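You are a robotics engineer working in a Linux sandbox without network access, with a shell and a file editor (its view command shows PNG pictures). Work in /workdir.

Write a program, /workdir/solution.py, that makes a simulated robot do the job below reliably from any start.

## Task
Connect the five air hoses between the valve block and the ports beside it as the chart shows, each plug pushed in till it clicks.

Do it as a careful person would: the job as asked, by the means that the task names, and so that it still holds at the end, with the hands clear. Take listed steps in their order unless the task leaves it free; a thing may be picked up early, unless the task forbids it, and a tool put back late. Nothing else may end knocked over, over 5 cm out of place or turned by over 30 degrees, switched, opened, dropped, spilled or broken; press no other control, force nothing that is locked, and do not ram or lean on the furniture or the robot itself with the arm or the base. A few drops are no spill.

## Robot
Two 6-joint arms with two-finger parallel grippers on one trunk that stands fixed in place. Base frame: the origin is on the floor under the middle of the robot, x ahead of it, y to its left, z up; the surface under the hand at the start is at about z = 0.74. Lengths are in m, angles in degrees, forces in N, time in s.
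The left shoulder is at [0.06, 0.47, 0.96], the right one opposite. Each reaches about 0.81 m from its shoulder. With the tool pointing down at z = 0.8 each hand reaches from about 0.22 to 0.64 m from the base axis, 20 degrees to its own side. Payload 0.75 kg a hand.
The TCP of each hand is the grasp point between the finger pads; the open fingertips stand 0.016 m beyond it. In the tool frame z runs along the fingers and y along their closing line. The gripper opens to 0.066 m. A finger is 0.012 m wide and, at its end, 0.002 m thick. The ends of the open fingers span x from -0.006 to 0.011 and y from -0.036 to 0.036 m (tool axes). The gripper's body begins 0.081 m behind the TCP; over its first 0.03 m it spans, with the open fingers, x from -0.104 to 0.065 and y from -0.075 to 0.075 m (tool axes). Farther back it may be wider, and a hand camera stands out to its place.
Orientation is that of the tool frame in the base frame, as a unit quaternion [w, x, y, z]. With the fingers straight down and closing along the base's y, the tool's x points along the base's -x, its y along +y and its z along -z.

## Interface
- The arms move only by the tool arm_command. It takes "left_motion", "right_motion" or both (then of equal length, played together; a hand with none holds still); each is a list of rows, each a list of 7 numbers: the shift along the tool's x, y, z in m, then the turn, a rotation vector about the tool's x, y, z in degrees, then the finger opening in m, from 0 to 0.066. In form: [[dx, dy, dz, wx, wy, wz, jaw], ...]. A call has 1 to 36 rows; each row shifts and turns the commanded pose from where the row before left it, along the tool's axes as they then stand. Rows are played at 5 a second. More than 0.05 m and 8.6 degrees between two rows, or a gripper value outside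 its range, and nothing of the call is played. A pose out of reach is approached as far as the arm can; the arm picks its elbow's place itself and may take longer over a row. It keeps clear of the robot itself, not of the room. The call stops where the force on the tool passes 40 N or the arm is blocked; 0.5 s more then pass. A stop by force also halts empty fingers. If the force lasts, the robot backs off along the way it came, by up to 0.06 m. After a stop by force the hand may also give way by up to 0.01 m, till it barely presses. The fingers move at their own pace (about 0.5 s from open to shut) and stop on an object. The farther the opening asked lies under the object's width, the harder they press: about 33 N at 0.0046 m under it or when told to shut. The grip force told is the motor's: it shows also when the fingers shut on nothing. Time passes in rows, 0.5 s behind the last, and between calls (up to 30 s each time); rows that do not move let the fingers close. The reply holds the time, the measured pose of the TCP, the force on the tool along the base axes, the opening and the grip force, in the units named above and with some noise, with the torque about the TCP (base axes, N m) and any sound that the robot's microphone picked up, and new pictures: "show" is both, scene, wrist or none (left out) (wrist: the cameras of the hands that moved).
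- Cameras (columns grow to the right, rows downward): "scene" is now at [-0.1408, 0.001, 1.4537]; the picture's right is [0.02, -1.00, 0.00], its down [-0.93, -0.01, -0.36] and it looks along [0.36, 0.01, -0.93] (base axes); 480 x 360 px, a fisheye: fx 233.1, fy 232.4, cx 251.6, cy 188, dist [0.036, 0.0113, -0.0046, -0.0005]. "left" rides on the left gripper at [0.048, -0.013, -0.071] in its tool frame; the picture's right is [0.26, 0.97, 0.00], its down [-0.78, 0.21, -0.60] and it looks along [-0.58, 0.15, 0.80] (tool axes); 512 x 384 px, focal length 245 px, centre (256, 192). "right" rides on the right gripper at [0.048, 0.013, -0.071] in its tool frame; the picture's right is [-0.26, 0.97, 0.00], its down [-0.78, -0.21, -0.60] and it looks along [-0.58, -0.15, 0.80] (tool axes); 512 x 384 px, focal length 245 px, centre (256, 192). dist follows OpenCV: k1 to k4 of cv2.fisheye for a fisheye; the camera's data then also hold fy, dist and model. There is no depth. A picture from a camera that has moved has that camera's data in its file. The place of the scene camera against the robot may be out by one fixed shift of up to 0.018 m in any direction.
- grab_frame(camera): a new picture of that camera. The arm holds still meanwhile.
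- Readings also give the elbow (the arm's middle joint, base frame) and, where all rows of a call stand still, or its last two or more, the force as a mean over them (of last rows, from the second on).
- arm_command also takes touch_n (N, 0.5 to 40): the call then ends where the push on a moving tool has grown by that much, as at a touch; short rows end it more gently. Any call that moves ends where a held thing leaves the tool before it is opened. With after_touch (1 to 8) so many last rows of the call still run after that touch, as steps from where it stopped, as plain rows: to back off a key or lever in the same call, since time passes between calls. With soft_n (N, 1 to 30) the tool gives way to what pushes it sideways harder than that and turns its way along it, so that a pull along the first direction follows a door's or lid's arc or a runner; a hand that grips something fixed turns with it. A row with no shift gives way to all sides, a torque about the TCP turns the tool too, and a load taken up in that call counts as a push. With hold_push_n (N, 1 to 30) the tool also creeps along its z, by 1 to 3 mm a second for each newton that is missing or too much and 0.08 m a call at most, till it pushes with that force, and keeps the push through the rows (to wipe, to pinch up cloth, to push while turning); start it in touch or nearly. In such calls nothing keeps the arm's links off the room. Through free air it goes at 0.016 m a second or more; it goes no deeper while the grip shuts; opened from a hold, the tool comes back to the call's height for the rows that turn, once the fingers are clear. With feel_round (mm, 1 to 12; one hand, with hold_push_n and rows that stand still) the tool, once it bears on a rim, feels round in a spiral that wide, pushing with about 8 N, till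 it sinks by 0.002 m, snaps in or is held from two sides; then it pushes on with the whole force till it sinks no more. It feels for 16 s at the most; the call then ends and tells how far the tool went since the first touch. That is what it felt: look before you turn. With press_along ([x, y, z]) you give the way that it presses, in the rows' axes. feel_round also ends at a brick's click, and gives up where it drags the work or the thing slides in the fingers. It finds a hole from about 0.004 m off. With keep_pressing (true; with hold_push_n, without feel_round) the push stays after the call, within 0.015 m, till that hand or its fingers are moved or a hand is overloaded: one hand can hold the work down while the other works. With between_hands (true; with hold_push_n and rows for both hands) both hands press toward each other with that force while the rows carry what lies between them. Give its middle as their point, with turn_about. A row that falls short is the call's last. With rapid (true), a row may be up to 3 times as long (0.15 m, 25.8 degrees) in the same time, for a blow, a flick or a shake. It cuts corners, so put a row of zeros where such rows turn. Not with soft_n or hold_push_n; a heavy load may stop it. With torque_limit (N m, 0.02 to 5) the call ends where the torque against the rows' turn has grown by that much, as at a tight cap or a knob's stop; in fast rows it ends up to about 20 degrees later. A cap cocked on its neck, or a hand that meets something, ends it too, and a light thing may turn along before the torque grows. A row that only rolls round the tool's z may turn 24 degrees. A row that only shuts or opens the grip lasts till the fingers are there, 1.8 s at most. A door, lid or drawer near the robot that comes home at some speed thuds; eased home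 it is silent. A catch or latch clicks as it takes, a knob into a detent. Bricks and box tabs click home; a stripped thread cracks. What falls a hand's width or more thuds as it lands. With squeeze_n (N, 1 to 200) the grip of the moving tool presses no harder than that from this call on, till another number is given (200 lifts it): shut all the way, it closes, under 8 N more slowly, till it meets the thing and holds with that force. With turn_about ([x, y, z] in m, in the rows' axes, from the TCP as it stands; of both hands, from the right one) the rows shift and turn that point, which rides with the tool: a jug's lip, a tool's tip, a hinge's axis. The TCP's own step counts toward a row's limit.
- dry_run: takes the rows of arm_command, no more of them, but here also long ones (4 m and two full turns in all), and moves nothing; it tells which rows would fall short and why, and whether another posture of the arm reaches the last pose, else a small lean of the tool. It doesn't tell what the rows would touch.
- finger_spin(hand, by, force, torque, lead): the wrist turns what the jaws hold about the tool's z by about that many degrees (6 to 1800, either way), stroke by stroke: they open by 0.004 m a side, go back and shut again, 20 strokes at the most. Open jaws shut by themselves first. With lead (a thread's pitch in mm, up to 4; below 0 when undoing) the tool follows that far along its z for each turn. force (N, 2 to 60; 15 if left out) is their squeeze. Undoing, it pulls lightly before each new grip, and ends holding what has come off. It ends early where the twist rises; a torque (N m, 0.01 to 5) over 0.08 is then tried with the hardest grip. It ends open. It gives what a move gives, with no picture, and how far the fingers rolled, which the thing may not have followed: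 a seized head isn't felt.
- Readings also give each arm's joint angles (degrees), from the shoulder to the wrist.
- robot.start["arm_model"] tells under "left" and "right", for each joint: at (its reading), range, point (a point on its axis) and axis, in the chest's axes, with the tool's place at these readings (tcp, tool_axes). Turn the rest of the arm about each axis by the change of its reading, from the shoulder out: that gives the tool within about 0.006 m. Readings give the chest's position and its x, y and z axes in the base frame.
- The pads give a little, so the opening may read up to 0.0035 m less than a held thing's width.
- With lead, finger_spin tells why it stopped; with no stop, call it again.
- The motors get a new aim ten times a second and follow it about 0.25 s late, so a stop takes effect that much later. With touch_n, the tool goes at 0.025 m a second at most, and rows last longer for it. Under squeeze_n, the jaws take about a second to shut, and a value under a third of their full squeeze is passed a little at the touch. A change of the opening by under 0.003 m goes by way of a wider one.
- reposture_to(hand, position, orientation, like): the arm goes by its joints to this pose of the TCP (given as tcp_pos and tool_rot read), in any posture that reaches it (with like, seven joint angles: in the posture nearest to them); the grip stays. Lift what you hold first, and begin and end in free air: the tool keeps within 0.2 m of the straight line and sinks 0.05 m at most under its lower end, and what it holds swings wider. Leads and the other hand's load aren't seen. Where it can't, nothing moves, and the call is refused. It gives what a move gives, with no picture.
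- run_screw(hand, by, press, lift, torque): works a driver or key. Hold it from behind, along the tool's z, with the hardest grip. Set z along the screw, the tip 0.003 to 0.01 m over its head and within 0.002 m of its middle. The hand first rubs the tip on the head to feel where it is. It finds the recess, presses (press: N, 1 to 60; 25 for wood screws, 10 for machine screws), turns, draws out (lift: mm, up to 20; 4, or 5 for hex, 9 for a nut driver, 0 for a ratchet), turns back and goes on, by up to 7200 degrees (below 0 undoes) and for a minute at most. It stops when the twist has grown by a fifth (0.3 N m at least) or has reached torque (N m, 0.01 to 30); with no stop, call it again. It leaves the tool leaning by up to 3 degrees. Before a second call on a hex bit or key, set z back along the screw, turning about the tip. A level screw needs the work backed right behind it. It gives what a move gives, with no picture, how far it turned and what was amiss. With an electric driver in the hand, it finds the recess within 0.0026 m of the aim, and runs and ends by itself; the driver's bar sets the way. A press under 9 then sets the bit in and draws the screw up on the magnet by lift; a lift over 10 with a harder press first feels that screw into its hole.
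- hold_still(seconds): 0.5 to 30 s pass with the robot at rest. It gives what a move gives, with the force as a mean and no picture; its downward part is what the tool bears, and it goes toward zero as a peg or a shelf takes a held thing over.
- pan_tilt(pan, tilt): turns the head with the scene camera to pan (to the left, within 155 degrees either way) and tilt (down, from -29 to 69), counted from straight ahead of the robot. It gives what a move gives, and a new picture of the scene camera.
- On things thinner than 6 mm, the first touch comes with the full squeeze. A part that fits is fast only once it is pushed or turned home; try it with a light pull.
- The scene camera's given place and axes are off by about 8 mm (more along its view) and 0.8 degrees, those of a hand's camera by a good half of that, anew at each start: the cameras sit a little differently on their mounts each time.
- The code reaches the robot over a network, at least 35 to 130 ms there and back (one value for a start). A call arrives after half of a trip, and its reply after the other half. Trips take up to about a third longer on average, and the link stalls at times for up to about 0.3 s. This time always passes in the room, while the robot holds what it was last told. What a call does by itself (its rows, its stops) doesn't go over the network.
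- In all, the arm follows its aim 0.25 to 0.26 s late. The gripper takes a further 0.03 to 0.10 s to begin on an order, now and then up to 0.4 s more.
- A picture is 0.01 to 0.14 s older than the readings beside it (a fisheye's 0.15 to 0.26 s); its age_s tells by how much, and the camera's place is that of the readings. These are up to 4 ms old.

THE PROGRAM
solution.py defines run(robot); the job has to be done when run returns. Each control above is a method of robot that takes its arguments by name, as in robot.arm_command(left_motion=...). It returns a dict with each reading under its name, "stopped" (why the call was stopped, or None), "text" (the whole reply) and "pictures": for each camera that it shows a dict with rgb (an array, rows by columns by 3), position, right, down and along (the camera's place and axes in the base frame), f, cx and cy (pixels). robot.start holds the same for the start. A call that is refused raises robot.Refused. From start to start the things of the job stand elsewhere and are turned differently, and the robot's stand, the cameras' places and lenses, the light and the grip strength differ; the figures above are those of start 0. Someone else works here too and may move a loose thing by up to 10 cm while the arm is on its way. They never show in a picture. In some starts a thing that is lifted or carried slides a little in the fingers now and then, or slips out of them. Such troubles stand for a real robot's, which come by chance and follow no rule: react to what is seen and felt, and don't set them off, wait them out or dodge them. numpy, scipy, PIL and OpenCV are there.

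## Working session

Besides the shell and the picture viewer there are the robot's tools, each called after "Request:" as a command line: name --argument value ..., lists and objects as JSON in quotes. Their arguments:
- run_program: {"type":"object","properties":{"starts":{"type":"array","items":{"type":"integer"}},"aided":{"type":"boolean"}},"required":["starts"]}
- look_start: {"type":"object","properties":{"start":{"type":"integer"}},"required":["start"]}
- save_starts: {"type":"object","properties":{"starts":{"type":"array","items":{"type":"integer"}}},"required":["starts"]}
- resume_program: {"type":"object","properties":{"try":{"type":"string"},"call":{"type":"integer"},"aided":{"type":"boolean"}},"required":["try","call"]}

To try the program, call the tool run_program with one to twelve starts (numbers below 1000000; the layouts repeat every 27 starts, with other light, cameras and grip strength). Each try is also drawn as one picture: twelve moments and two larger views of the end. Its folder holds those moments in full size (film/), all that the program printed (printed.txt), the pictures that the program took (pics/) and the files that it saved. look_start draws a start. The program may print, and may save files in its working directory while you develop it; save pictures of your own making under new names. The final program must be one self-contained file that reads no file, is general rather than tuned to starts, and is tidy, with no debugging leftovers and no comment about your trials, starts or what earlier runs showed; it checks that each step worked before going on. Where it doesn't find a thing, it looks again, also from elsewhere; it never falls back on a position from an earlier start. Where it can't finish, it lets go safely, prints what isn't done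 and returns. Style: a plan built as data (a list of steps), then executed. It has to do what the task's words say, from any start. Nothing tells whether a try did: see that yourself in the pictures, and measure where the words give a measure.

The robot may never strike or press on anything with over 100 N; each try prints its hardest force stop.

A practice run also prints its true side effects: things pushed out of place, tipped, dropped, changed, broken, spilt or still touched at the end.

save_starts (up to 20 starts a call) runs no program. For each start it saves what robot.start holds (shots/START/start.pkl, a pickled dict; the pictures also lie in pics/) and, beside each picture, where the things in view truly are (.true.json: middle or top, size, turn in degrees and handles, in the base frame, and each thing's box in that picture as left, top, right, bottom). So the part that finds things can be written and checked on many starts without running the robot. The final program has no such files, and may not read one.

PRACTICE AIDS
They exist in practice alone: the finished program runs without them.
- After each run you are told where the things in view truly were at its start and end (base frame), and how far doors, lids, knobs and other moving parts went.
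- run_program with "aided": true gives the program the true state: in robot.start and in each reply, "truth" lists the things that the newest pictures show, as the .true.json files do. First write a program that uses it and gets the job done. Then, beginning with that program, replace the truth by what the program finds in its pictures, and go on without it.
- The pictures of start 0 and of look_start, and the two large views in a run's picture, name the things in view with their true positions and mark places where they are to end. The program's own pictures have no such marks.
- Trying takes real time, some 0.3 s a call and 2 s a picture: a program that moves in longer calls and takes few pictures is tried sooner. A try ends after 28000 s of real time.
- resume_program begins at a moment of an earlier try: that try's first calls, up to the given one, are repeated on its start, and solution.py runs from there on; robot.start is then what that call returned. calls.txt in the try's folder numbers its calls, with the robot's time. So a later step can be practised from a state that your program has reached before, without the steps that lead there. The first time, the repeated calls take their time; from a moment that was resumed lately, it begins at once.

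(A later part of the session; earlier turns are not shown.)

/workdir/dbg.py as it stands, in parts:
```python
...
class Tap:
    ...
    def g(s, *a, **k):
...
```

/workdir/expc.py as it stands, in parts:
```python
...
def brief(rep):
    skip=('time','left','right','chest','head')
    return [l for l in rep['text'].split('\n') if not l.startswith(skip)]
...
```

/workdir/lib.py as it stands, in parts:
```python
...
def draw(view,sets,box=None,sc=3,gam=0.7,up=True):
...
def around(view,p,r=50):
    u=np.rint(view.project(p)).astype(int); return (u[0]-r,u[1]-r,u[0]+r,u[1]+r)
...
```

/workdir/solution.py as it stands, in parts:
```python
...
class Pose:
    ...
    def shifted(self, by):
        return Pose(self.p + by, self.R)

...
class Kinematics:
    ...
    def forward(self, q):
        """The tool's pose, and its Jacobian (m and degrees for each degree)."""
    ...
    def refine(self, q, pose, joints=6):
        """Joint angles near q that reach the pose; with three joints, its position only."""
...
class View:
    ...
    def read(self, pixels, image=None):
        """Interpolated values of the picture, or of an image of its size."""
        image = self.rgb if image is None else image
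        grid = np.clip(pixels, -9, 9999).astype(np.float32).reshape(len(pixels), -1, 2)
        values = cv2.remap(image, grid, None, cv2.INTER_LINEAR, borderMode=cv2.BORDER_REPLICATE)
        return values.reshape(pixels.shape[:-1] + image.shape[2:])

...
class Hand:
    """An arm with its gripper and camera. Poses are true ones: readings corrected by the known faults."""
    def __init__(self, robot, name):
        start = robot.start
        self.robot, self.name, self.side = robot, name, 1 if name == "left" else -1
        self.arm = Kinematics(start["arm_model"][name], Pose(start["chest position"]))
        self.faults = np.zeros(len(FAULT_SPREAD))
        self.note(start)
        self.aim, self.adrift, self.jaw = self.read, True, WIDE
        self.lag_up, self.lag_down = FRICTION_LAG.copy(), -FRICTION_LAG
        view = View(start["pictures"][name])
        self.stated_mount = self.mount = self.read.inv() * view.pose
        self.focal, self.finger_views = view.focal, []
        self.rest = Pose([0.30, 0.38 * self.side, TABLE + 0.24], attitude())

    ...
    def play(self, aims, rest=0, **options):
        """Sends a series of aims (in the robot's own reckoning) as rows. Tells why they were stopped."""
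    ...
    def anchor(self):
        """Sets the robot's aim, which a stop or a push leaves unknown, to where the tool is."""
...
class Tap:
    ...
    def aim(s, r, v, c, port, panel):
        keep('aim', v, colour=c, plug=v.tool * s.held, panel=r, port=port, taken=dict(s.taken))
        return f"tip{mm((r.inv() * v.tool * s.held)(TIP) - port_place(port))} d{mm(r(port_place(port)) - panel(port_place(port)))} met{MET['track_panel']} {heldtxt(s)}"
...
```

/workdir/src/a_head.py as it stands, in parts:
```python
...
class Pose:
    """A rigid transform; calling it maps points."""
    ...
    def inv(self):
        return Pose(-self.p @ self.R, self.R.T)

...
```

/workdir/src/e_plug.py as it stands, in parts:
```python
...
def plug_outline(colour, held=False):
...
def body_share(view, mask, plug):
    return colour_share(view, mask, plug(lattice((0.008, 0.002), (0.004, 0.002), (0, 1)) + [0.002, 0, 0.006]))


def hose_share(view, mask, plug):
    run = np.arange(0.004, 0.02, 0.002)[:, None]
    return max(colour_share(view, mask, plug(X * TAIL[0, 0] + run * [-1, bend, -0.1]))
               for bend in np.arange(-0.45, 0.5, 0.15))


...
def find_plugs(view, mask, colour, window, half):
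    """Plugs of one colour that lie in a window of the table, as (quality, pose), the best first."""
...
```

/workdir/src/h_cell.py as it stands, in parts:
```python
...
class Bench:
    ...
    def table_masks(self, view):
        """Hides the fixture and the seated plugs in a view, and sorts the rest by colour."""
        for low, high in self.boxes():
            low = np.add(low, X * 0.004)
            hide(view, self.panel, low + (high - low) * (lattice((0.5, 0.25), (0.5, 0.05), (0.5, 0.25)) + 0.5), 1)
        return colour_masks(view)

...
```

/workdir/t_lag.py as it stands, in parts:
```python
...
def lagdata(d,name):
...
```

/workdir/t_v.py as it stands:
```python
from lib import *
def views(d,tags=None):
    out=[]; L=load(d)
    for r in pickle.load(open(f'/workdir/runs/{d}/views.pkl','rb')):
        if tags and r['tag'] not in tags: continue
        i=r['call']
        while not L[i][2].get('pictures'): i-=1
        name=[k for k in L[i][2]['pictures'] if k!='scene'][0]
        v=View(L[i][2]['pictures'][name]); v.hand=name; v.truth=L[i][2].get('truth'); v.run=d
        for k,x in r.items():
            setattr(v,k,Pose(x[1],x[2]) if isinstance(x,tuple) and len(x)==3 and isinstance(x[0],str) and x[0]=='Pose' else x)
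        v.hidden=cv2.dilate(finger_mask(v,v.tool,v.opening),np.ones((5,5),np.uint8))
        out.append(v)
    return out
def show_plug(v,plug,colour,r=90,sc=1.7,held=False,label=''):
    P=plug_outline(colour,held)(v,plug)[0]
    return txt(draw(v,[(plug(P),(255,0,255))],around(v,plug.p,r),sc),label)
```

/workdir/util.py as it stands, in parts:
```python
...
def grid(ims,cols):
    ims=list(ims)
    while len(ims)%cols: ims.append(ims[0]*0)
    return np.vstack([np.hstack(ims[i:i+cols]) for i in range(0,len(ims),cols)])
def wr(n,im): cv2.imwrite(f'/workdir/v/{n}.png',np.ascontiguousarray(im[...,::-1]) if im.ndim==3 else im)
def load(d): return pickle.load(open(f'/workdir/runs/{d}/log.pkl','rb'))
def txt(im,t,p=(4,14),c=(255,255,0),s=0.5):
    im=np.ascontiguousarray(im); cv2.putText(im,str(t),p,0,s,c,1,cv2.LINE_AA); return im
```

View /workdir/v/a.png

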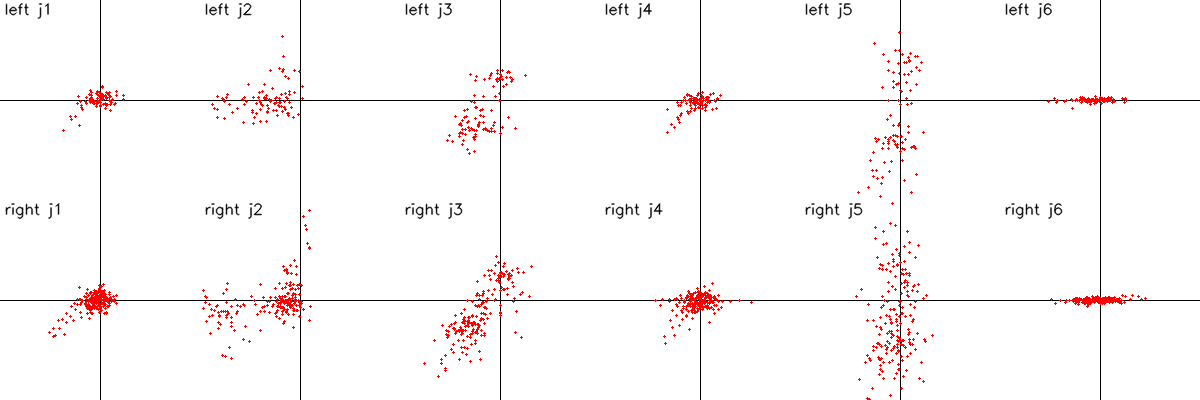

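```bash
cd /workdir && cat > exp2.py <<'E'

import pickle
def run(robot):
    np.set_printoptions(precision=2, suppress=True, linewidth=170, floatmode='fixed', sign=' ')
    st = pickle.load(open('/workdir/runs/014_start5/log.pkl', 'rb'))[0][2] if False else None
    rep = robot.arm_command(right_motion=[[0]*7], show='wrist')
    class R: pass
    r = R(); r.start = {**robot.start, **rep}; r.start.setdefault('arm_model', MODEL)
    h = Hand(r, 'right'); h.robot = robot; h.jaw = 0.0
    h.anchor(); p0 = h.read
    def step(d, tag, rest=0):
        h.play([h.aim.shifted(np.array(d) / 1000)], rest=rest)
        qa = h.arm.refine(h.q, h.aim)
        print(tag, 'aim', ((h.aim.p - p0.p) * 1000).round().astype(int), 'at', (h.read.p - p0.p) * 1000, 'lag', qa - h.q, 'F', np.round(h.reply.get('right_mean force', h.force)).astype(int))
    step([-40, 0, 10], 'back')
    for _ in range(8): step([0, 0, 0], 'still')
    for _ in range(34): step([2, 0, 0], 'fwd')
    for _ in range(4): step([0, 0, 0], 'still')
    for _ in range(12): step([-4, 0, 0], 'rev')
E
python - <<'E'
import pickle
m=pickle.load(open('/workdir/runs/014_start5/log.pkl','rb'))[0][2]['arm_model']
open('/workdir/model.py','w').write('\nMODEL = '+repr(m)+'\n')
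E
cat src/*.py model.py exp2.py > solution.py
```

```text
(no output)
```

Request:
resume_program --try "014_start5" --call 92 --aided true

```text
start 5: the program ran to its end; ended at 327 s after 61 calls; force stops 0; side effects: air white hose a is still touched; picture: runs/015_start5/film.png
truly, at the start (base frame, m): blue air hose middle [0.467, -0.029, 0.744]; blue hose plug middle [0.476, 0.201, 0.748], turned 170.0 degrees; blue hose plug middle [0.441, -0.254, 0.748], turned 158.0 degrees; white air hose middle [0.422, -0.184, 0.743]; white hose plug middle [0.498, 0.035, 0.748], turned 162.0 degrees; white hose plug middle [0.359, -0.408, 0.748], turned 163.0 degrees; red air hose middle [0.389, 0.017, 0.743]; red hose plug middle [0.394, 0.25, 0.748], turned 179.0 degrees; red hose plug middle [0.383, -0.216, 0.748], turned 179.0 degrees; green air hose middle [0.356, -0.079, 0.743]; green hose plug middle [0.34, 0.153, 0.748], turned -176.0 degrees; green hose plug middle [0.371, -0.312, 0.748], turned -176.0 degrees; yellow air hose middle [0.278, 0.019, 0.743]; yellow hose plug middle [0.279, 0.252, 0.748], turned 180.0 degrees; yellow hose plug middle [0.278, -0.214, 0.748], turned 180.0 degrees; air line chart middle [0.713, -0.051, 0.923], turned -100.0 degrees
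truly, at the end (base frame, m): blue air hose middle [0.329, -0.019, 0.743]; blue hose plug middle [0.312, 0.21, 0.748], turned 173.0 degrees; blue hose plug middle [0.35, -0.248, 0.748], turned 174.0 degrees; white air hose middle [0.383, -0.154, 0.748]; white hose plug middle [0.457, 0.009, 0.767], turned 89.0 degrees; white hose plug middle [0.373, -0.38, 0.748], turned 170.0 degrees; red air hose middle [0.387, 0.017, 0.743]; red hose plug middle [0.394, 0.25, 0.748], turned 179.0 degrees; red hose plug middle [0.382, -0.216, 0.748], turned -179.0 degrees; green air hose middle [0.355, -0.079, 0.743]; green hose plug middle [0.34, 0.153, 0.748], turned -176.0 degrees; green hose plug middle [0.371, -0.312, 0.748], turned -176.0 degrees; yellow air hose middle [0.278, 0.019, 0.743]; yellow hose plug middle [0.279, 0.252, 0.748], turned 180.0 degrees; yellow hose plug middle [0.278, -0.214, 0.748], turned 180.0 degrees; air line chart middle [0.713, -0.051, 0.923], turned -100.0 degrees
27 -0.10 -1.60  0.08  0.29 -0.36] F [-4 -5  2]
fwd aim [ 15   1  16] at [ 6.30 -2.10  4.90] lag [-0.39  0.14 -2.09 -0.04  0.57 -0.24] F [-7 -8  1]
fwd aim [ 17   1  16] at [ 6.50  0.10  4.20] lag [-0.64 -0.09 -1.72 -0.13  0.32 -0.38] F [-9 -8  2]
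fwd aim [ 19   1  16] at [ 6.50  0.80  3.90] lag [-0.81  0.02 -1.97 -0.14  0.35 -0.57] F [-10  -8   1]
fwd aim [ 21   1  16] at [ 6.50  2.20  3.00] lag [-0.98 -0.06 -1.91 -0.42  0.27 -0.31] F [-11 -10   1]
fwd aim [ 23   1  16] at [ 6.50  3.90  2.60] lag [-1.20 -0.12 -1.84 -0.52  0.18 -0.23] F [-12  -9   2]
fwd aim [ 25   1  16] at [ 6.70  4.60  2.40] lag [-1.40 -0.05 -1.99 -0.34  0.08 -0.53] F [-13 -10   2]
fwd aim [ 27   1  16] at [ 6.60  6.00  2.10] lag [-1.59  0.02 -2.17 -0.46  0.19 -0.56] F [-13 -11   2]
fwd aim [ 29   1  16] at [ 6.80  7.30  1.60] lag [-1.77  0.01 -2.22 -0.54  0.18 -0.46] F [-14 -10   3]
still aim [ 29   1  16] at [ 6.80  7.50  1.60] lag [-1.78 -0.03 -2.13 -0.55  0.14 -0.45] F [-14 -10   2]
still aim [ 29   1  16] at [ 6.80  7.60  1.50] lag [-1.78 -0.06 -2.10 -0.55  0.13 -0.45] F [-13 -10   2]
still aim [ 29   1  16] at [ 6.80  7.70  1.50] lag [-1.79 -0.08 -2.06 -0.56  0.11 -0.45] F [-13  -9   2]
still aim [ 29   1  16] at [ 6.80  7.80  1.50] lag [-1.80 -0.10 -2.01 -0.56  0.08 -0.45] F [-12  -9   2]
rev aim [ 25   1  16] at [ 6.80  8.20  1.00] lag [-1.52 -0.77 -0.84 -0.75 -0.13  0.04] F [-2  4  1]
rev aim [ 21   1  16] at [ 6.70  3.10 -6.20] lag [-1.03 -1.44 -0.92 -0.35  0.24  0.14] F [ 4  8 -2]
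rev aim [ 17   1  16] at [  6.40  -1.60 -11.20] lag [-0.52 -1.97 -0.81 -0.30  0.29  0.20] F [ 7  9 -3]
rev aim [ 13   1  16] at [  6.60  -4.50 -11.70] lag [-0.11 -2.27 -0.32 -0.20 -0.02  0.04] F [ 6  9 -3]
rev aim [  9   1  16] at [  5.00  -7.90 -10.60] lag [ 0.22 -1.95 -0.81 -0.02  0.15 -0.03] F [ 6  7 -4]
rev aim [  5   1  16] at [ 1.10 -8.00 -9.80] lag [ 0.23 -1.88 -0.79 -0.06  0.05 -0.09] F [ 6  8 -3]
rev aim [  1   1  16] at [-3.40 -7.80 -9.30] lag [ 0.18 -1.81 -0.84 -0.06  0.03 -0.14] F [ 6  8 -3]
rev aim [-3  1 16] at [-6.70 -8.70 -9.60] lag [ 0.31 -1.74 -1.10 -0.11  0.35 -0.07] F [ 6  8 -2]
rev aim [-7  1 16] at [-10.40  -7.10  -9.40] lag [ 0.24 -2.04 -0.46 -0.24  0.02  0.05] F [ 6  8 -4]
rev aim [-11   1  16] at [-13.90  -7.40  -9.80] lag [ 0.25 -2.15 -0.37 -0.06 -0.04 -0.05] F [ 6  8 -3]
rev aim [-15   1  16] at [-18.00  -7.80  -9.90] lag [ 0.26 -2.09 -0.53 -0.04  0.06 -0.08] F [ 6  8 -3]
rev aim [-19   1  16] at [-21.20  -8.70  -9.80] lag [ 0.39 -2.03 -0.64 -0.08  0.17  0.04] F [ 6  8 -3]
```

```bash
cd /workdir && head -36 runs/015_start5/printed.txt | sed 's/0 / /g; s/  */ /g'
```

```text
back aim [-39 1 16] at [-44.3 -2.4 -8.10] lag [-0.23 -2.41 0.34 -0.22 -0.28 0.03] F [ 3 8 -3]
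still aim [-39 1 16] at [-44.3 -4.6 -9.40] lag [-0.15 -2.32 -0.11 -0.0 -0.15 -0.11] F [ 5 8 -3]
still aim [-39 1 16] at [-44.3 -4.6 -9.20] lag [-0.15 -2.3 -0.11 -0.02 -0.17 -0.09] F [ 5 8 -3]
still aim [-39 1 16] at [-44.3 -4.7 -9.10] lag [-0.12 -2.22 -0.27 -0.01 0.02 -0.12] F [ 4 7 -3]
still aim [-39 1 16] at [-44.2 -4.7 -8.90] lag [-0.11 -2.2 -0.25 -0.03 -0.0 -0.09] F [ 4 7 -3]
still aim [-39 1 16] at [-44.1 -4.8 -8.80] lag [-0.1 -2.19 -0.26 -0.04 -0.0 -0.07] F [ 4 7 -3]
still aim [-39 1 16] at [-44.1 -4.8 -8.60] lag [-0.1 -2.17 -0.26 -0.05 -0.02 -0.05] F [ 4 6 -3]
still aim [-39 1 16] at [-44.1 -4.9 -8.40] lag [-0.09 -2.13 -0.29 -0.05 -0.02 -0.04] F [ 4 6 -3]
still aim [-39 1 16] at [-44.1 -4.9 -8.30] lag [-0.09 -2.12 -0.3 -0.06 -0.03 -0.04] F [ 4 6 -3]
fwd aim [-37 1 16] at [-43.6 -5.1 -7.90] lag [-0.22 -1.89 -0.65 0.09 0.01 -0.41] F [ 1 -2]
fwd aim [-35 1 16] at [-41.4 -6.5 -7.40] lag [-0.12 -1.63 -1.07 0.14 0.18 -0.41] F [-1 -2 -3]
fwd aim [-33 1 16] at [-38.7 -6.1 -5.20] lag [-0.07 -1.39 -1.12 0.14 0.28 -0.35] F [-2 -2 -2]
fwd aim [-31 1 16] at [-36.6 -6.0 -3.90] lag [-0.09 -1.2 -1.28 0.31 0.38 -0.50] F [-2 -3 -2]
fwd aim [-29 1 16] at [-34.0 -4.9 -1.10] lag [-0.07 -0.95 -1.25 0.23 0.48 -0.40] F [-4 -4 0]
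fwd aim [-27 1 16] at [-31.6 -4.2 1.30] lag [-0.09 -0.76 -1.16 0.28 0.37 -0.40] F [-4 -6 1]
fwd aim [-25 1 16] at [-30.0 -4.3 2.80] lag [-0.1 -0.48 -1.41 0.23 0.45 -0.39] F [-3 -5 1]
fwd aim [-23 1 16] at [-27.8 -4.1 4.50] lag [-0.11 -0.29 -1.47 0.33 0.44 -0.55] F [-4 -7 0]
fwd aim [-21 1 16] at [-25.4 -3.1 5.30] lag [-0.12 -0.35 -1.19 0.19 0.35 -0.41] F [-3 -6 1]
fwd aim [-19 1 16] at [-23.0 -3.1 6.00] lag [-0.08 -0.32 -1.11 0.12 0.26 -0.29] F [-4 -6 1]
fwd aim [-17 1 16] at [-20.8 -3.5 5.70] lag [-0.04 -0.3 -1.2 0.14 0.34 -0.28] F [-5 -7 1]
fwd aim [-15 1 16] at [-19.4 -3.8 5.90] lag [-0.07 -0.15 -1.45 0.2 0.42 -0.39] F [-4 -5 2]
fwd aim [-13 1 16] at [-16.8 -4.2 5.30] lag [ 0.01 -0.21 -1.46 0.2 0.51 -0.34] F [-5 -7 1]
fwd aim [-11 1 16] at [-15.0 -4.0 6.50] lag [-0.02 -0.09 -1.45 0.15 0.38 -0.29] F [-4 -7 2]
fwd aim [-9 1 16] at [-13.0 -4.2 5.60] lag [-0.01 -0.14 -1.53 0.21 0.5 -0.35] F [-5 -7 2]
fwd aim [-7 1 16] at [-11.5 -3.5 6.30] lag [-0.08 -0.1 -1.45 0.17 0.39 -0.25] F [-3 -7 2]
fwd aim [-5 1 16] at [-9.3 -3.7 5.60] lag [-0.06 -0.17 -1.46 0.22 0.45 -0.39] F [-5 -6 1]
fwd aim [-3 1 16] at [-7.1 -3.5 6.30] lag [-0.02 -0.16 -1.28 -0.03 0.27 -0.14] F [-5 -6 2]
fwd aim [-1 1 16] at [-5.9 -3.4 5.20] lag [-0.1 -0.1 -1.7 0.24 0.71 -0.40] F [-4 -6 2]
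fwd aim [ 1 1 16] at [-4.4 -3.4 5.30] lag [-0.14 -0.01 -1.84 0.29 0.75 -0.48] F [-4 -7 1]
fwd aim [ 3 1 16] at [-1.4 -3.6 5.00] lag [-0.06 -0.28 -1.31 0.1 0.27 -0.27] F [-4 -6 1]
fwd aim [ 5 1 16] at [ 0.1 -3.8 5.30] lag [-0.1 -0.06 -1.73 0.31 0.58 -0.52] F [-5 -6 2]
fwd aim [ 7 1 16] at [ 1.7 -3.4 5.40] lag [-0.16 -0.06 -1.71 0.33 0.54 -0.57] F [-4 -7 3]
fwd aim [ 9 1 16] at [ 4.3 -3.8 5.90] lag [-0.08 -0.0 -1.71 0.27 0.51 -0.45] F [-5 -7 1]
fwd aim [ 11 1 16] at [ 6.3 -3.7 5.70] lag [-0.05 -0.04 -1.64 0.07 0.49 -0.17] F [-6 -8 1]
fwd aim [ 13 1 16] at [ 6.3 -2.6 5.00] lag [-0.27 -0.1 -1.6 0.08 0.29 -0.36] F [-4 -5 2]
fwd aim [ 15 1 16] at [ 6.3 -2.1 4.90] lag [-0.39 0.14 -2.09 -0.04 0.57 -0.24] F [-7 -8 1]
```

```bash
cd /workdir && grep -n "snap" runs/014_start5/out.txt | head -3; cat > exp3.py <<'E'

import pickle
def run(robot):
    rep = robot.arm_command(right_motion=[[0]*7], show='wrist')
    class R: pass
    r = R(); r.start = {**robot.start, **rep}; r.start.setdefault('arm_model', MODEL)
    h = Hand(r, 'right'); h.robot = robot; h.jaw = 0.0
    h.anchor(); p0 = h.read; out = []
    def step(d, tag):
        h.play([h.aim.shifted(np.array(d) / 1000)], rest=4)
        qa = h.arm.refine(h.q, h.aim)
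        out.append((tag, h.aim.p - p0.p, h.read.p - p0.p, qa, h.q, np.array(h.reply.get('right_mean force', h.force)), np.array(h.reply['right_moment']), h.arm.forward(h.q)[1], np.array(h.reply['right_joint angles'])[h.arm.used]))
    step([0, 0, 12], 'up')
    for tag, d in (('x', [3, -2, 0]), ('-y', [0, -3, 0]), ('+y', [1, 3, 0]), ('-z', [0, 0, -4]), ('+z', [0, 0, 4])):
        for _ in range(8): step(d, tag)
        step(-8 * np.array(d), 'ret')
    pickle.dump(out, open('k.pkl', 'wb'))
E
cat src/*.py model.py exp3.py > solution.py
```

```text
81: 106    ! snap row 6 (right hand): it sank and bears again, or is held fro 
98: 122    ! snap row 6 (right hand): it sank and bears again, or is held fro 
116: 142    ! snap row 6 (left hand): it sank and bears again, or is held from 
```

Request:
resume_program --try "014_start5" --call 122 --aided true

```text
start 5: the program ran to its end; ended at 436 s after 48 calls; force stops 0; side effects: air white hose b is still touched; picture: runs/016_start5/film.png
truly, at the start (base frame, m): blue air hose middle [0.467, -0.029, 0.744]; blue hose plug middle [0.476, 0.201, 0.748], turned 170.0 degrees; blue hose plug middle [0.441, -0.254, 0.748], turned 158.0 degrees; white air hose middle [0.422, -0.184, 0.743]; white hose plug middle [0.498, 0.035, 0.748], turned 162.0 degrees; white hose plug middle [0.359, -0.408, 0.748], turned 163.0 degrees; red air hose middle [0.389, 0.017, 0.743]; red hose plug middle [0.394, 0.25, 0.748], turned 179.0 degrees; red hose plug middle [0.383, -0.216, 0.748], turned 179.0 degrees; green air hose middle [0.356, -0.079, 0.743]; green hose plug middle [0.34, 0.153, 0.748], turned -176.0 degrees; green hose plug middle [0.371, -0.312, 0.748], turned -176.0 degrees; yellow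 air hose middle [0.278, 0.019, 0.743]; yellow hose plug middle [0.279, 0.252, 0.748], turned 180.0 degrees; yellow hose plug middle [0.278, -0.214, 0.748], turned 180.0 degrees; air line chart middle [0.713, -0.051, 0.923], turned -100.0 degrees
truly, at the end (base frame, m): blue air hose middle [0.329, -0.019, 0.743]; blue hose plug middle [0.312, 0.21, 0.748], turned 173.0 degrees; blue hose plug middle [0.35, -0.248, 0.748], turned 174.0 degrees; white air hose middle [0.388, -0.113, 0.762]; white hose plug middle [0.485, -0.239, 0.793], turned -90.0 degrees; red air hose middle [0.388, 0.017, 0.743]; red hose plug middle [0.394, 0.25, 0.748], turned 179.0 degrees; red hose plug middle [0.379, -0.216, 0.748], turned 177.0 degrees; green air hose middle [0.355, -0.079, 0.743]; green hose plug middle [0.34, 0.153, 0.748], turned -176.0 degrees; green hose plug middle [0.371, -0.312, 0.748], turned -176.0 degrees; yellow air hose middle [0.278, 0.019, 0.743]; yellow hose plug middle [0.279, 0.252, 0.748], turned 180.0 degrees; yellow hose plug middle [0.278, -0.214, 0.748], turned 180.0 degrees; air line chart middle [0.713, -0.051, 0.923], turned -100.0 degrees; five-cup stack middle [0.52, 0.58, 0.773], turned -115.0 degrees
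```

```bash
cd /workdir && python - <<'E'
import pickle,numpy as np,glob
D=pickle.load(open(sorted(glob.glob('runs/*/k.pkl'))[-1],'rb'))
f=lambda v,p='%5.1f':' '.join(p%x for x in v)
print(D[0][4].round())
for i,(tag,a,p,qa,q,F,M,J,qr) in enumerate(D):
    tau=-(np.degrees(J[:3]).T@F+J[3:].T@M)
    if i%9 in (0,2,4,6,8): print('%3s'%tag,'at',f(p*1000,'%4.1f'),'lag',f(qa-qr,'%4.1f'),'F',f(F,'%3.0f'),'tau',f(tau,'%4.1f'))
E
```

```text
[ 29.  32.  99. -12.  35.  45.]
 up at -1.3  0.0  0.8 lag -0.1 -1.4  0.0  0.1  0.8  0.4 F   8   5  -5 tau -0.4 -0.7  2.4  0.1  1.7  0.1
  x at -1.6  0.1  1.1 lag -0.7 -1.0 -0.7 -0.1  0.6  0.3 F   2   3  -8 tau -0.9 -3.1 -0.8 -0.2  0.4  0.1
  x at -1.4  0.3  1.2 lag -1.5 -0.7 -1.0 -0.4  0.1  0.1 F  -6   1  -4 tau -1.6 -2.5 -2.7 -0.5 -0.8  0.1
  x at -0.9  0.6  1.0 lag -2.3 -0.4 -1.5 -0.4 -0.3 -0.5 F -14  -2   3 tau -2.2 -0.6 -4.1 -0.7 -2.1 -0.0
  x at  0.5  0.9  1.0 lag -2.9 -0.2 -1.6 -0.7 -0.7 -0.7 F -19  -3   5 tau -2.9 -0.2 -5.2 -0.9 -2.9 -0.1
ret at -0.3  0.2  0.7 lag -0.0 -1.6  0.5 -0.2  0.2  0.7 F  10   6  -3 tau -0.5  0.5  3.5  0.1  2.0  0.0
 -y at -1.1 -0.5  0.6 lag -0.7 -1.8  0.7  0.0  0.4  0.5 F  14  10  -7 tau -1.3 -0.5  4.7  0.1  2.9  0.2
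 -y at -2.5 -0.9  1.0 lag -1.3 -1.9  0.9 -0.1  0.6  0.7 F  16  12  -8 tau -1.8 -0.6  5.3 -0.0  3.3  0.2
 -y at -4.4 -1.3  0.8 lag -1.9 -1.8  0.8 -0.3  0.7  0.8 F  17  14  -9 tau -2.7 -0.9  5.8 -0.2  3.8  0.2
 -y at -8.5 -1.9  1.0 lag -2.7 -1.8  0.8 -0.3  0.5  0.9 F  10  13  -5 tau -3.8  0.1  4.5 -0.5  2.9  0.2
ret at -10.1  0.5  1.1 lag -0.6 -0.7 -0.8 -0.5 -0.3 -0.0 F  -7  -2  -2 tau -0.5 -1.9 -3.3 -0.4 -1.4 -0.1
 +y at -6.7  1.1  1.4 lag  0.1 -0.6 -1.1 -0.4 -0.4 -0.1 F  -8  -5  -0 tau  0.2 -1.5 -3.6 -0.2 -1.7 -0.1
 +y at -5.3  1.8  1.3 lag  0.5 -0.4 -1.5 -0.4 -0.6 -0.3 F -13  -8   3 tau  0.6 -0.8 -4.8 -0.2 -2.7 -0.2
 +y at -4.3  2.8  0.8 lag  0.9 -0.2 -1.9 -0.3 -1.0 -0.6 F -17 -11   8 tau  1.4  0.4 -5.8 -0.2 -3.7 -0.2
 +y at -1.4  3.2  0.1 lag  1.5 -0.1 -2.0 -0.1 -1.3 -0.7 F -18 -14   8 tau  2.4  0.4 -6.4  0.2 -4.2 -0.2
ret at -0.9  0.1  0.2 lag -0.1 -1.5  0.2  0.1  0.6  0.3 F  13   6  -5 tau -0.1 -0.0  4.2  0.2  2.4  0.1
 -z at -0.8  0.0 -0.2 lag -0.1 -0.6  0.1  0.0  0.1  0.3 F   5   3   4 tau -0.2  2.8  3.2  0.2  1.2  0.0
 -z at -0.6  0.3 -0.7 lag -0.1  0.4  0.0 -0.1 -0.6 -0.2 F  -4  -2  13 tau  0.1  5.6  1.7  0.1 -0.4 -0.1
 -z at  0.2  0.0 -2.7 lag -0.1  1.2  0.0 -0.2 -1.1 -0.2 F -12  -5  24 tau -0.0  9.3  1.3  0.1 -1.5 -0.1
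 -z at  1.9 -0.3 -6.2 lag  0.1  1.8 -0.1 -0.1 -1.0 -0.0 F -12  -6  26 tau  0.2 10.0  1.4  0.1 -1.6 -0.1
ret at -4.8 -0.2 -3.0 lag -0.2 -1.7 -0.2 -0.1  0.5  0.5 F   8   5  -5 tau -0.6 -0.8  2.3  0.0  1.7  0.1
 +z at -10.1  0.4 -2.4 lag -0.6 -2.4 -0.4 -0.3  0.2  0.3 F   4   4  -9 tau -1.0 -3.2 -0.1 -0.2  0.8  0.1
 +z at -12.7  0.4  6.1 lag -0.7 -2.1 -0.7 -0.4 -0.2 -0.1 F  -1   2  -5 tau -1.0 -2.3 -1.1 -0.4  0.1 -0.0
 +z at -13.0  0.0 13.3 lag -0.7 -2.1 -0.9 -0.2 -0.1 -0.2 F  -2   1  -5 tau -0.9 -2.3 -1.5 -0.3 -0.2  0.0
 +z at -13.0 -0.7 20.7 lag -0.7 -2.1 -1.1 -0.1  0.0 -0.4 F  -2   0  -4 tau -0.6 -2.2 -1.8 -0.2 -0.4  0.0
ret at -12.1  7.3  4.5 lag -1.3 -0.5 -0.5 -0.8 -0.8 -0.3 F  -9  -1   5 tau -1.5  0.9 -1.9 -0.6 -1.4 -0.1
```

```bash
cd /workdir && cat > t_k2.py <<'E'
from t_lag import *
rows=[]
for d in sorted(glob.glob('runs/014_*')):
  for name in ('left','right'):
    D=[x for x in lagdata(d[5:],name) if x['p'][2]>0.772 and np.linalg.norm(x['F'])<11]
    out=[]
    for j in range(6):
        A=[];b=[]
        for x in D:
            e=x['qs'][-1][j]-x['q'][j]; u=np.r_[x['q0'][j]+e,x['qs'][:,j]]; dq=np.diff(u)[1:]; dq=dq[np.abs(dq)>1e-2]
            if len(dq)<1: continue
            run_=0
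            for v in dq[::-1]:
                if v*dq[-1]<0: break
                run_+=v
            if abs(run_)<.8: continue
            s=np.sign(run_); lev=-np.degrees(x['J'][2,j])
            A.append([1,lev,s,s*abs(lev)]); b.append(e); rows.append((j,lev,s,e,abs(dq[-1]),*x['q']))
        A=np.array(A);b=np.array(b); use=[1,3] if j in (1,2) else [0,2]
        c=np.linalg.lstsq(A[:,use],b,rcond=None)[0]; out.append('%5.2f %4.2f (%.2f)'%(*c,(A[:,use]@c-b).std()))
    print(d[-6:],name[0],' | '.join(out))
R=np.array(rows); ims=[]
for j in range(6):
    r=R[R[:,0]==j]; A=np.c_[np.ones(len(r)),r[:,1],r[:,2],r[:,2]*np.abs(r[:,1]),r[:,2]*np.tanh(r[:,4]/2)]
    c=np.linalg.lstsq(A,r[:,3],rcond=1e-3)[0]; print(j+1,c.round(2),(A@c-r[:,3]).std().round(2))
    im=np.full((260,330,3),255,np.uint8)
    for y in range(-2,2): cv2.line(im,(0,80-y*70),(330,80-y*70),(200,200,200) if y else (0,0,0),1)
    for x in r: cv2.circle(im,(int(20+x[1]*450 if j in (1,2) else 165+x[1]*700 if j in (3,4) else 165+x[5+j]),int(80-x[3]*70)),1,(255,0,0) if x[2]>0 else (0,0,255),-1)
    ims.append(txt(im,f'j{j+1}',c=(0,0,0)))
wr('a',grid(ims,3))
E
python t_k2.py
```

```text
start1 l -0.09 0.12 (0.30) | -2.37 1.67 (0.33) | -1.43 1.66 (0.36) | -0.11 0.11 (0.37) |  0.02 0.11 (0.33) | -0.02 0.11 (0.39)
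start1 r  0.20 0.21 (0.37) | -3.49 1.58 (0.77) | -0.76 0.85 (0.51) | -0.12 0.15 (0.38) |  0.08 0.15 (0.34) |  0.07 0.18 (0.38)
start2 l  0.10 0.10 (0.12) | -2.91 1.72 (0.29) | -1.30 1.31 (0.43) |  0.04 0.10 (0.16) |  0.01 0.12 (0.39) | -0.07 0.18 (0.34)
start2 r  0.02 0.17 (0.20) | -2.37 1.58 (0.23) | -1.38 1.49 (0.29) |  0.01 0.13 (0.27) |  0.05 0.12 (0.21) | -0.03 0.16 (0.30)
start3 l -0.06 0.18 (0.32) | -2.53 1.45 (0.37) | -1.16 1.04 (0.32) | -0.13 0.16 (0.34) | -0.03 0.19 (0.25) | -0.07 0.13 (0.37)
start3 r  0.01 0.11 (0.27) | -2.26 1.57 (0.24) | -1.36 1.50 (0.32) | -0.12 0.07 (0.33) | -0.01 0.14 (0.27) |  0.18 0.11 (0.34)
start5 l  0.02 0.11 (0.13) | -2.85 1.45 (0.41) | -1.08 0.91 (0.38) | -0.08 0.16 (0.26) | -0.01 0.14 (0.26) | -0.12 0.25 (0.32)
start5 r -0.05 0.17 (0.30) | -2.24 1.58 (0.24) | -1.28 1.40 (0.31) | -0.04 0.13 (0.33) | -0.00 0.16 (0.23) |  0.00 0.15 (0.31)
start6 l -0.07 0.15 (0.24) | -2.56 1.51 (0.29) | -1.07 1.32 (0.30) | -0.06 0.10 (0.24) | -0.06 0.15 (0.27) |  0.03 0.11 (0.32)
start6 r -0.13 0.23 (0.47) | -2.37 1.75 (0.25) | -1.54 1.67 (0.38) | -0.05 0.11 (0.28) |  0.05 0.14 (0.31) | -0.00 0.13 (0.35)
start8 l -0.04 0.12 (0.20) | -2.45 1.61 (0.32) | -1.49 1.03 (0.37) | -0.03 0.12 (0.19) |  0.02 0.27 (0.30) | -0.01 0.10 (0.36)
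start8 r -0.09 0.18 (0.37) | -2.36 1.67 (0.26) | -1.24 1.36 (0.38) | -0.01 0.15 (0.22) |  0.02 0.20 (0.33) | -0.04 0.12 (0.27)
1 [-0.02 -0.    0.18  0.   -0.11] 0.32
2 [-0.2  -2.11 -0.01  1.38  0.18] 0.38
3 [-0.1  -0.92  0.32  0.09  0.11] 0.37
4 [-0.01 -2.19  0.07 -0.54  0.1 ] 0.29
5 [ 0.03 -1.15  0.12 -0.69  0.07] 0.29
6 [-0.01  0.    0.07  0.    0.1 ] 0.34
```

View /workdir/v/a.png

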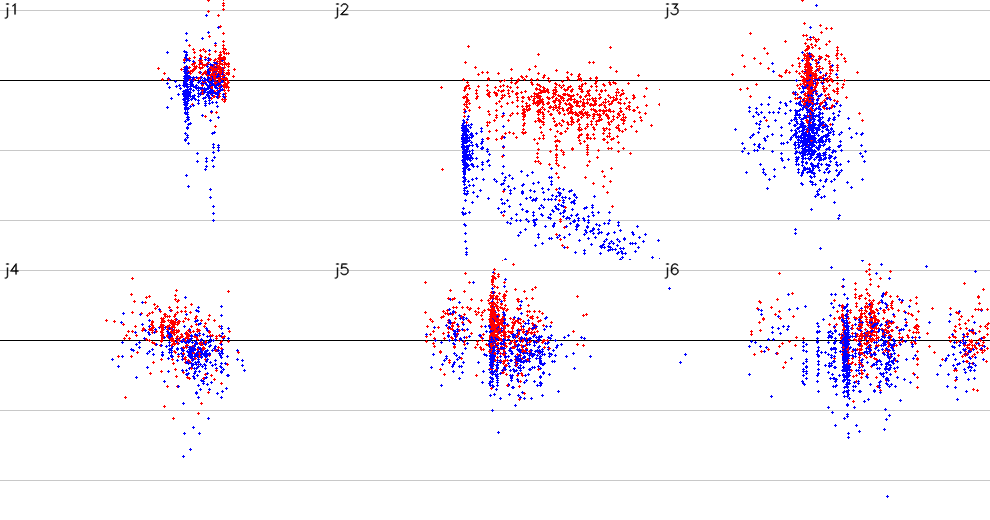

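```bash
cd /workdir && cat > brief.sh <<'E'
# brief.sh dir from to
awk -v a=$2 -v b=$3 '{ if ($1+0>0) c=$1+0; if (c>=a && c<=b) print }' runs/$1/out.txt | grep -vE "${4:-search_from|aim_at}" | grep -vE "let_go \(\)|push_home ->|trouble: the (left|right) arm" | sed 's/  */ /g; s/ open0.015[23]//; s/choose_grasp -> //; s/row [0-9]* ([a-z]* hand): //' | cut -c1-${5:-125}
E
sh brief.sh 014_start1 25 150
```

```text
 25 calibrate -> left n6 panel [0.5025 0.0871 0.7825] 0.9 f242.4 mount[ 51.5 -21.2 -77.7] faults[-1.6 -0.1 0.8 3. 3.1 -1.2 -0
 31 pick (red <-60 -247 7.2 h-80 t0>)
 31 (False G(r f0 p10 l10 j0.032 room5 ease21))
 32 spot -> <-60 -248 9.6 h-86 t-1> err[-5.1 5. -0.9] 0 tilt89
 32 (False G(r f0 p10 l10 j0.032 room6 ease21))
 34 go -> False off[1.5 0.3 5.4] 0 F[-5.7 -4.4 10.6] open0.0323
 36 pick -> False held[ 2.8 0.1 12.3] p8 met0.81 err[-5.4 5. -0.5] -0 tilt92
 36 set_down (red)
 38 go -> False off[ 1.2 -0.9 1.8] 0 F[0. 0.6 1.3]
 40 set_down -> <-112 -240 8.0 h-87 t0>
 40 pick (blue <-39 -150 7.3 h-73 t0>)
 40 (False G(r f0 p10 l20 j0.032 room3 ease12))
 41 spot -> <-37 -150 8.7 h-80 t-0> err[-6.8 5.6 -1.8] 1 tilt90
 41 (False G(r f0 p10 l23 j0.032 room9 ease11))
 43 go -> False off[1.5 0.2 2.4] 0 F[-3.7 -4.6 5. ] open0.032
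 45 go -> off[-1.8 -1.3 -7. ] 1 F[ 3.8 5.5 -3. ] open0.0158
 45 pick -> False held[ 3.3 0.1 16.1] p8 met0.55 open0.0158 err[-5.9 4.9 -1.9] 1 tilt91
 45 set_down (blue)
 trouble: the plug slipped out of the fingers
 48 pick (white <-22 238 7.7 h91 t-0>)
 48 (False G(l f0 p0 l-20 j0.032 room1 ease7))
 50 spot -> <-26 237 9.4 h87 t-1> err[-13.5 6.8 -1.1] 1 tilt90
 50 (False G(l f0 p0 l-20 j0.032 room4 ease5))
 53 go -> False off[ 1. -0.7 1.9] 0 F[-8.3 2.9 9.9] open0.0323
 55 pick -> False held[ 0.9 -0. 13.7] p-1 met0.57 open0.0162 err[-12.5 7.7 -2.1] 1 tilt91
 55 set_down (white)
 57 go -> False off[-0.7 1. -1.3] 0 F[ 1.5 -1. 1.4] open0.0162
 59 set_down -> <-136 240 8.0 h87 t0>
 59 pick (white <-26 -224 7.9 h-85 t1>)
 59 (False G(r f180 p10 l-30 j0.032 room8 ease7))
 61 spot -> <-21 -195 10.9 h-88 t1> err[-4.4 5.3 0.5] -1 tilt90
 61 (False G(r f0 p0 l30 j0.032 room5 ease6))
 62 spot -> <-23 -195 9.9 h-86 t-3> err[-6.1 5.6 -0.7] 1 tilt90
 62 (False G(r f0 p0 l30 j0.032 room7 ease6))
 65 go -> False off[ 0.1 -0.9 1.5] 0 F[-5.3 -3.5 4.3] open0.032
 67 ! None the held thing left the tool; the comma 
 70 pick (blue <-11 307 7.7 h92 t-0>)
 70 (False G(l f180 p22 l20 j0.027 room5 ease12))
 72 go -> off[ 1.2 5.7 -5. ] 1 F[-3.6 1. 2.5] open0.037
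 72 spot -> <-9 280 6.2 h90 t-1> err[-10.6 -1.3 -4.3] 3 tilt90
 72 (False G(l f180 p-12 l30 j0.023 room-4 ease13))
 73 spot -> <-9 285 7.0 h88 t0> err[-11.3 3.6 -3.5] 1 tilt90
 73 (False G(l f180 p-12 l33 j0.023 room-3 ease13))
 80 ! None the force on the tool changed by as much 
 80 go -> True off[-4.2 -0.4 10.2] 1 F[ 0.1 -1. -1.6] open0.0231
 trouble: something beside the blue plug is in the fingers' way
 88 pick (white <-17 -191 8.2 h-82 t-0>)
 88 (False G(r f0 p22 l30 j0.032 room2 ease8))
 90 spot -> <-18 -192 10.8 h-85 t-3> err[-6.9 6.4 0.3] 2 tilt90
 90 (False G(r f0 p22 l30 j0.027 room3 ease6))
 92 go -> False off[-0.3 0.3 1.4] 0 F[-6.2 -4.9 6.3] open0.0271
 94 go -> off[ -2.3 -3.3 -11. ] 1 F[ 4.8 4.6 -4. ] open0.0155
 94 pick -> False held[ 4.6 0.4 15.6] p18 met0.58 open0.0155 err[-5.8 5.4 -1.1] 0 tilt91
 94 set_down (white)
 95 go -> off[ 0.5 -2.2 -7.1] 1 F[-0.5 -0.2 -3. ] open0.0155
 96 go -> False off[ 1.3 0.2 -0.5] 0 F[ 0.3 -0.1 2.3] open0.0155
 98 set_down -> <-148 -200 8.0 h-87 t0>
 98 pick (blue <-9 286 7.8 h91 t-0>)
 98 (False G(l f0 p-12 l30 j0.032 room-3 ease9))
 100 go -> off[16.9 0.7 23.6] 4 F[11.9 -0.1 21.7] open0.0413 q[ 6. 54. 53. 14. 93. 100.] want[ 6. 56. 56. 13. 93. 99.]
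 trouble: the blue plug is no longer where it was seen
 107 pick (blue <-8 284 8.0 h87 t-1>)
 107 (False G(l f180 p32 l20 j0.023 room-5 ease8))
 108 spot -> <-8 277 5.7 h87 t-1> err[-9.3 -3.1 -4.8] 3 tilt90
 108 (False G(l f180 p32 l20 j0.023 room-7 ease8))
 115 ! None the force on the tool changed by as much 
 115 go -> True off[-6.8 2. 9.8] 1 F[-2.7 0.1 2.1] open0.0224 q[ 0. 33. 116. 69. 33. -161.] want[ 1. 35. 114. 71. 32. -162.]
 trouble: something beside the blue plug is in the fingers' way
 122 pick (blue <-8 285 8.0 h87 t-1>)
 122 (False G(l f180 p-12 l30 j0.027 room-4 ease11))
 124 spot -> <-10 283 6.7 h85 t-0> err[-11.2 3.4 -3.8] 2 tilt90
 124 (False G(l f180 p-12 l33 j0.027 room-3 ease11))
 126 ! None the force on the tool changed by as much 
 126 go -> True off[-4.5 -0.7 4.4] 0 F[-0.6 -0.6 2.8] open0.0264
 129 ! None the held thing left the tool; the comman 
 138 pick (blue <-7 285 7.8 h85 t-1>)
 138 (False G(l f180 p42 l0 j0.032 room-6 ease19))
 140 ! None the force on the tool passed its limit 1, the hardest at 44 N
 trouble: a plug may still lie close before the blocks
 145 pick (white <-150 -206 7.3 h-108 t-1> (SUCK -1))
 145 (True G(r f0 p22 l0 j0.032 room55 ease9))
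 146 go -> off[ 7.2 -0.5 -3.8] 1 F[-3.6 -5.1 0.7] open0.0416
 146 spot -> <-150 -205 10.5 h-104 t1> err[-6.2 4.9 0. ] -0 tilt90
 146 (False G(r f0 p22 l0 j0.032 room59 ease12))
 148 go -> False off[1.7 0.1 2.1] 1 F[-0.4 -1.1 6.3] open0.0314
 150 go -> off[ 0.8 -0.6 -7.8] 1 F[ 3. 4.9 -3.5]
 150 pick -> True held[2.6 0.1 8.3] p23 met0.63 err[-5.5 5.4 1.1] 0 tilt90
 150 push_home (white SUCK)
```

```bash
cd /workdir && grep -h -B8 -E "slipped|! None .*held thing" runs/014_start{5,8}/out.txt | grep -E "choose_grasp|pick ->|slipped|held thing" | cut -c1-110; grep -n "no longer" runs/014_start2/out.txt | head -2; python - <<'E'
from t_v import *
V=views('014_start2',('nospot','survey'))
N=[v for v in V if v.tag=='nospot']; print([v.call for v in N]); print([(v.panel.inv()*v.plug).p.round(3) for v in N])
S=[v for v in V if v.tag=='survey' and N[0].call<v.call<N[1].call]
print([(v.call,v.station[:2],[(c,round(q,2),v.panel.inv()(p).round(3)) for c,q,p,R in v.found]) for v in S])
wr('a',grid([txt(draw(v,[(v.plug(plug_outline(v.colour)(v,v.plug)[0]),(255,0,255))] if v.tag=='nospot' else [],None,1),v.call) for v in [N[0],N[3]]+S[:1]+[N[-1]]],2))
E
```

```text
  31    choose_grasp -> (False G(r f0 p-12 l10 j0.032 room14 ease13))
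  32    choose_grasp -> (False G(r f0 p-12 l7 j0.032 room13 ease13))
  36  pick -> False held[ 0.9 -0.  10.7] p-14 met0.61 open0.0155 err[-3.4 -7.  -3.2] -0 tilt90
  trouble: the plug slipped out of the fingers
  50    choose_grasp -> (False G(r f0 p32 l-30 j0.023 room-2 ease7))
  52    choose_grasp -> (False G(r f0 p32 l-33 j0.032 room1 ease9))
  57    ! None row 4 (right hand): the held thing left the tool; the comma 
 325    choose_grasp -> (True G(r f0 p42 l-10 j0.032 room15 ease1))
 327    choose_grasp -> (False G(r f0 p42 l-7 j0.032 room16 ease0))
  trouble: the plug slipped out of the fingers
168:  trouble: the blue plug is no longer where it was seen
179:  trouble: the blue plug is no longer where it was seen
[191, 203, 227, 252, 275, 300, 323, 347, 556]
[array([-0.096,  0.108, -0.037]), array([-0.096,  0.103, -0.036]), array([-0.093,  0.12 , -0.038]), array([ 0.045,  0.402, -0.036]), array([-0.096,  0.103, -0.036]), array([ 0.044,  0.401, -0.037]), array([-0.096,  0.103, -0.036]), array([-0.096,  0.103, -0.036]), array([-0.114,  0.403, -0.037])]
[(193, (-0.2, 0.155), [('blue', 0.69, array([-0.096,  0.107, -0.037]))]), (194, (-0.2, 0.31), []), (196, (-0.2, 0.0), []), (197, (-0.2, -0.16), []), (198, (-0.2, -0.32), []), (200, (-0.13, 0.38), []), (201, (-0.13, 0.24), [('blue', 0.75, array([-0.096,  0.103, -0.036]))])]
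```

View /workdir/v/a.png

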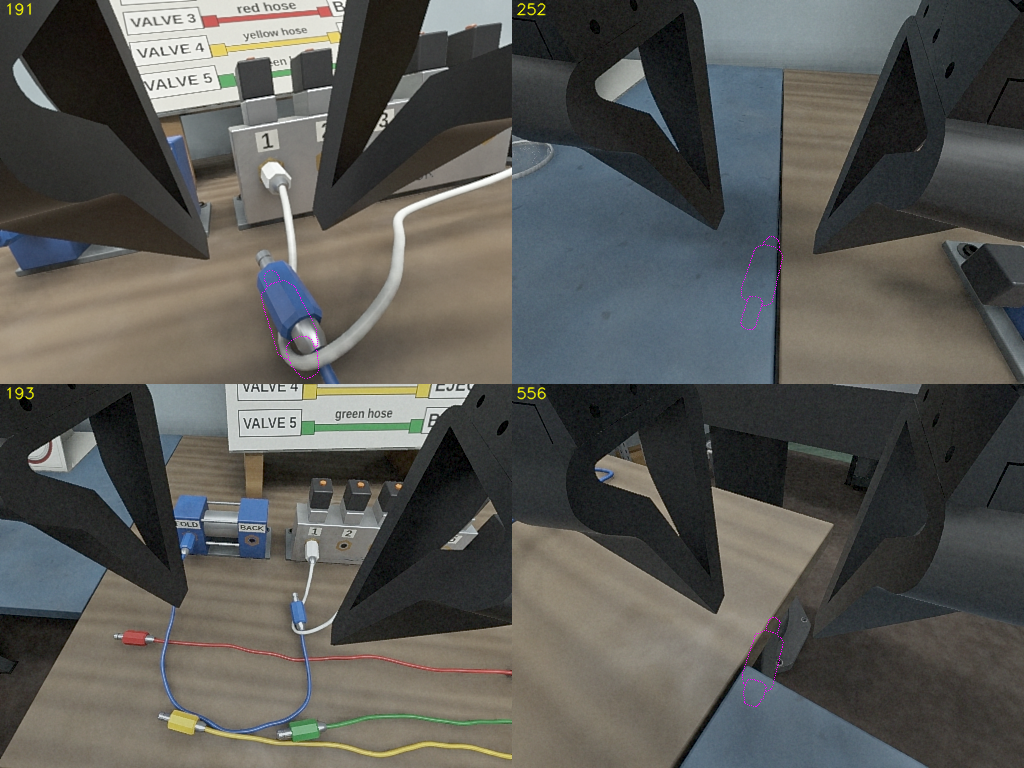

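```bash
cd /workdir && cat > t_ns.py <<'E'
from t_v import *
import lib
class B(Bench):
    def __init__(s,v): s.panel=v.panel; s.taken=v.taken
def masks(v): return B(v).table_masks(v)
if __name__=='__main__':
    ims=[]
    for d in sys.argv[1:]:
      for v in views(d,('nospot',)):
        m=masks(v)[v.colour]; got=[]
        f0=lib.fit_outline
        def f(*a,**k):
            r=f0(*a,**k); got.append(r); return r
        lib.fit_outline=f
        r=find_plugs(v,m,v.colour,Pose([*v.plug.p[:2],v.panel.p[2]-.037]),(.07,.07)); lib.fit_outline=f0
        print(d,v.call,v.colour,[round(q,2) for q,_ in r],[(round(m_,2),round(hose_share(v,m,p),1),round(body_share(v,m,p),1)) for p,m_ in got])
        best=max(got,key=lambda g:g[1])[0] if got else v.plug
        im=draw(v,[(best(plug_outline(v.colour)(v,best)[0]),(255,0,255))],around(v,v.plug.p,80),1.3)
        ims.append(txt(im,f'{d[-2:]} {v.call} {v.colour}'))
    wr('a',grid(ims,5))
E
python t_ns.py 014_start2 014_start1
```

```text
014_start2 191 blue [] [(0.26, 0.4, 1.0), (0.26, 0.0, 1.0), (0.43, 0.0, 1.0), (0.36, 0.5, 1.0)]
014_start2 203 blue [] [(0.28, 0.2, 0.9), (0.28, 0.0, 1.0), (0.43, 0.0, 1.0), (0.32, 0.5, 1.0)]
014_start2 227 blue [] [(0.45, 0.5, 1.0), (0.27, 0.0, 1.0), (0.18, 0.4, 0.5), (0.18, 0.0, 0.9), (0.17, 0.4, 0.7), (0.17, 0.5, 1.0)]
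014_start2 252 blue [] [(0.02, 1.0, 1.0), (0.03, 0.5, 1.0), (0.02, 1.0, 1.0), (0.03, 1.0, 1.0), (0.21, 1.0, 1.0), (0.2, 1.0, 1.0), (0.09, 1.0, 1.0), (0.1, 0.0, 1.0)]
014_start2 275 blue [] [(0.46, 0.0, 1.0), (0.35, 0.7, 1.0), (0.29, 0.0, 0.9), (0.24, 0.0, 0.7)]
014_start2 300 blue [] [(0.02, 1.0, 1.0), (0.03, 0.5, 1.0), (0.05, 1.0, 1.0), (0.05, 1.0, 1.0), (0.23, 1.0, 1.0), (0.2, 1.0, 1.0), (0.21, 1.0, 1.0), (0.21, 0.5, 1.0)]
014_start2 323 blue [] [(0.28, 0.2, 1.0), (0.26, 0.0, 1.0), (0.43, 0.0, 1.0), (0.38, 0.5, 1.0)]
014_start2 347 blue [] [(0.45, 0.0, 1.0), (0.35, 0.7, 1.0), (0.29, 0.0, 0.9), (0.27, 0.0, 0.9)]
014_start2 556 blue [] [(0.08, 0.1, 0.8), (0.07, 0.5, 0.8)]
014_start1 100 blue [] []
014_start1 201 blue [] [(0.27, 0.5, 0.8), (0.27, 0.5, 0.7)]
014_start1 440 green [] [(0.36, 0.9, 0.7), (0.33, 0.0, 0.6)]
```

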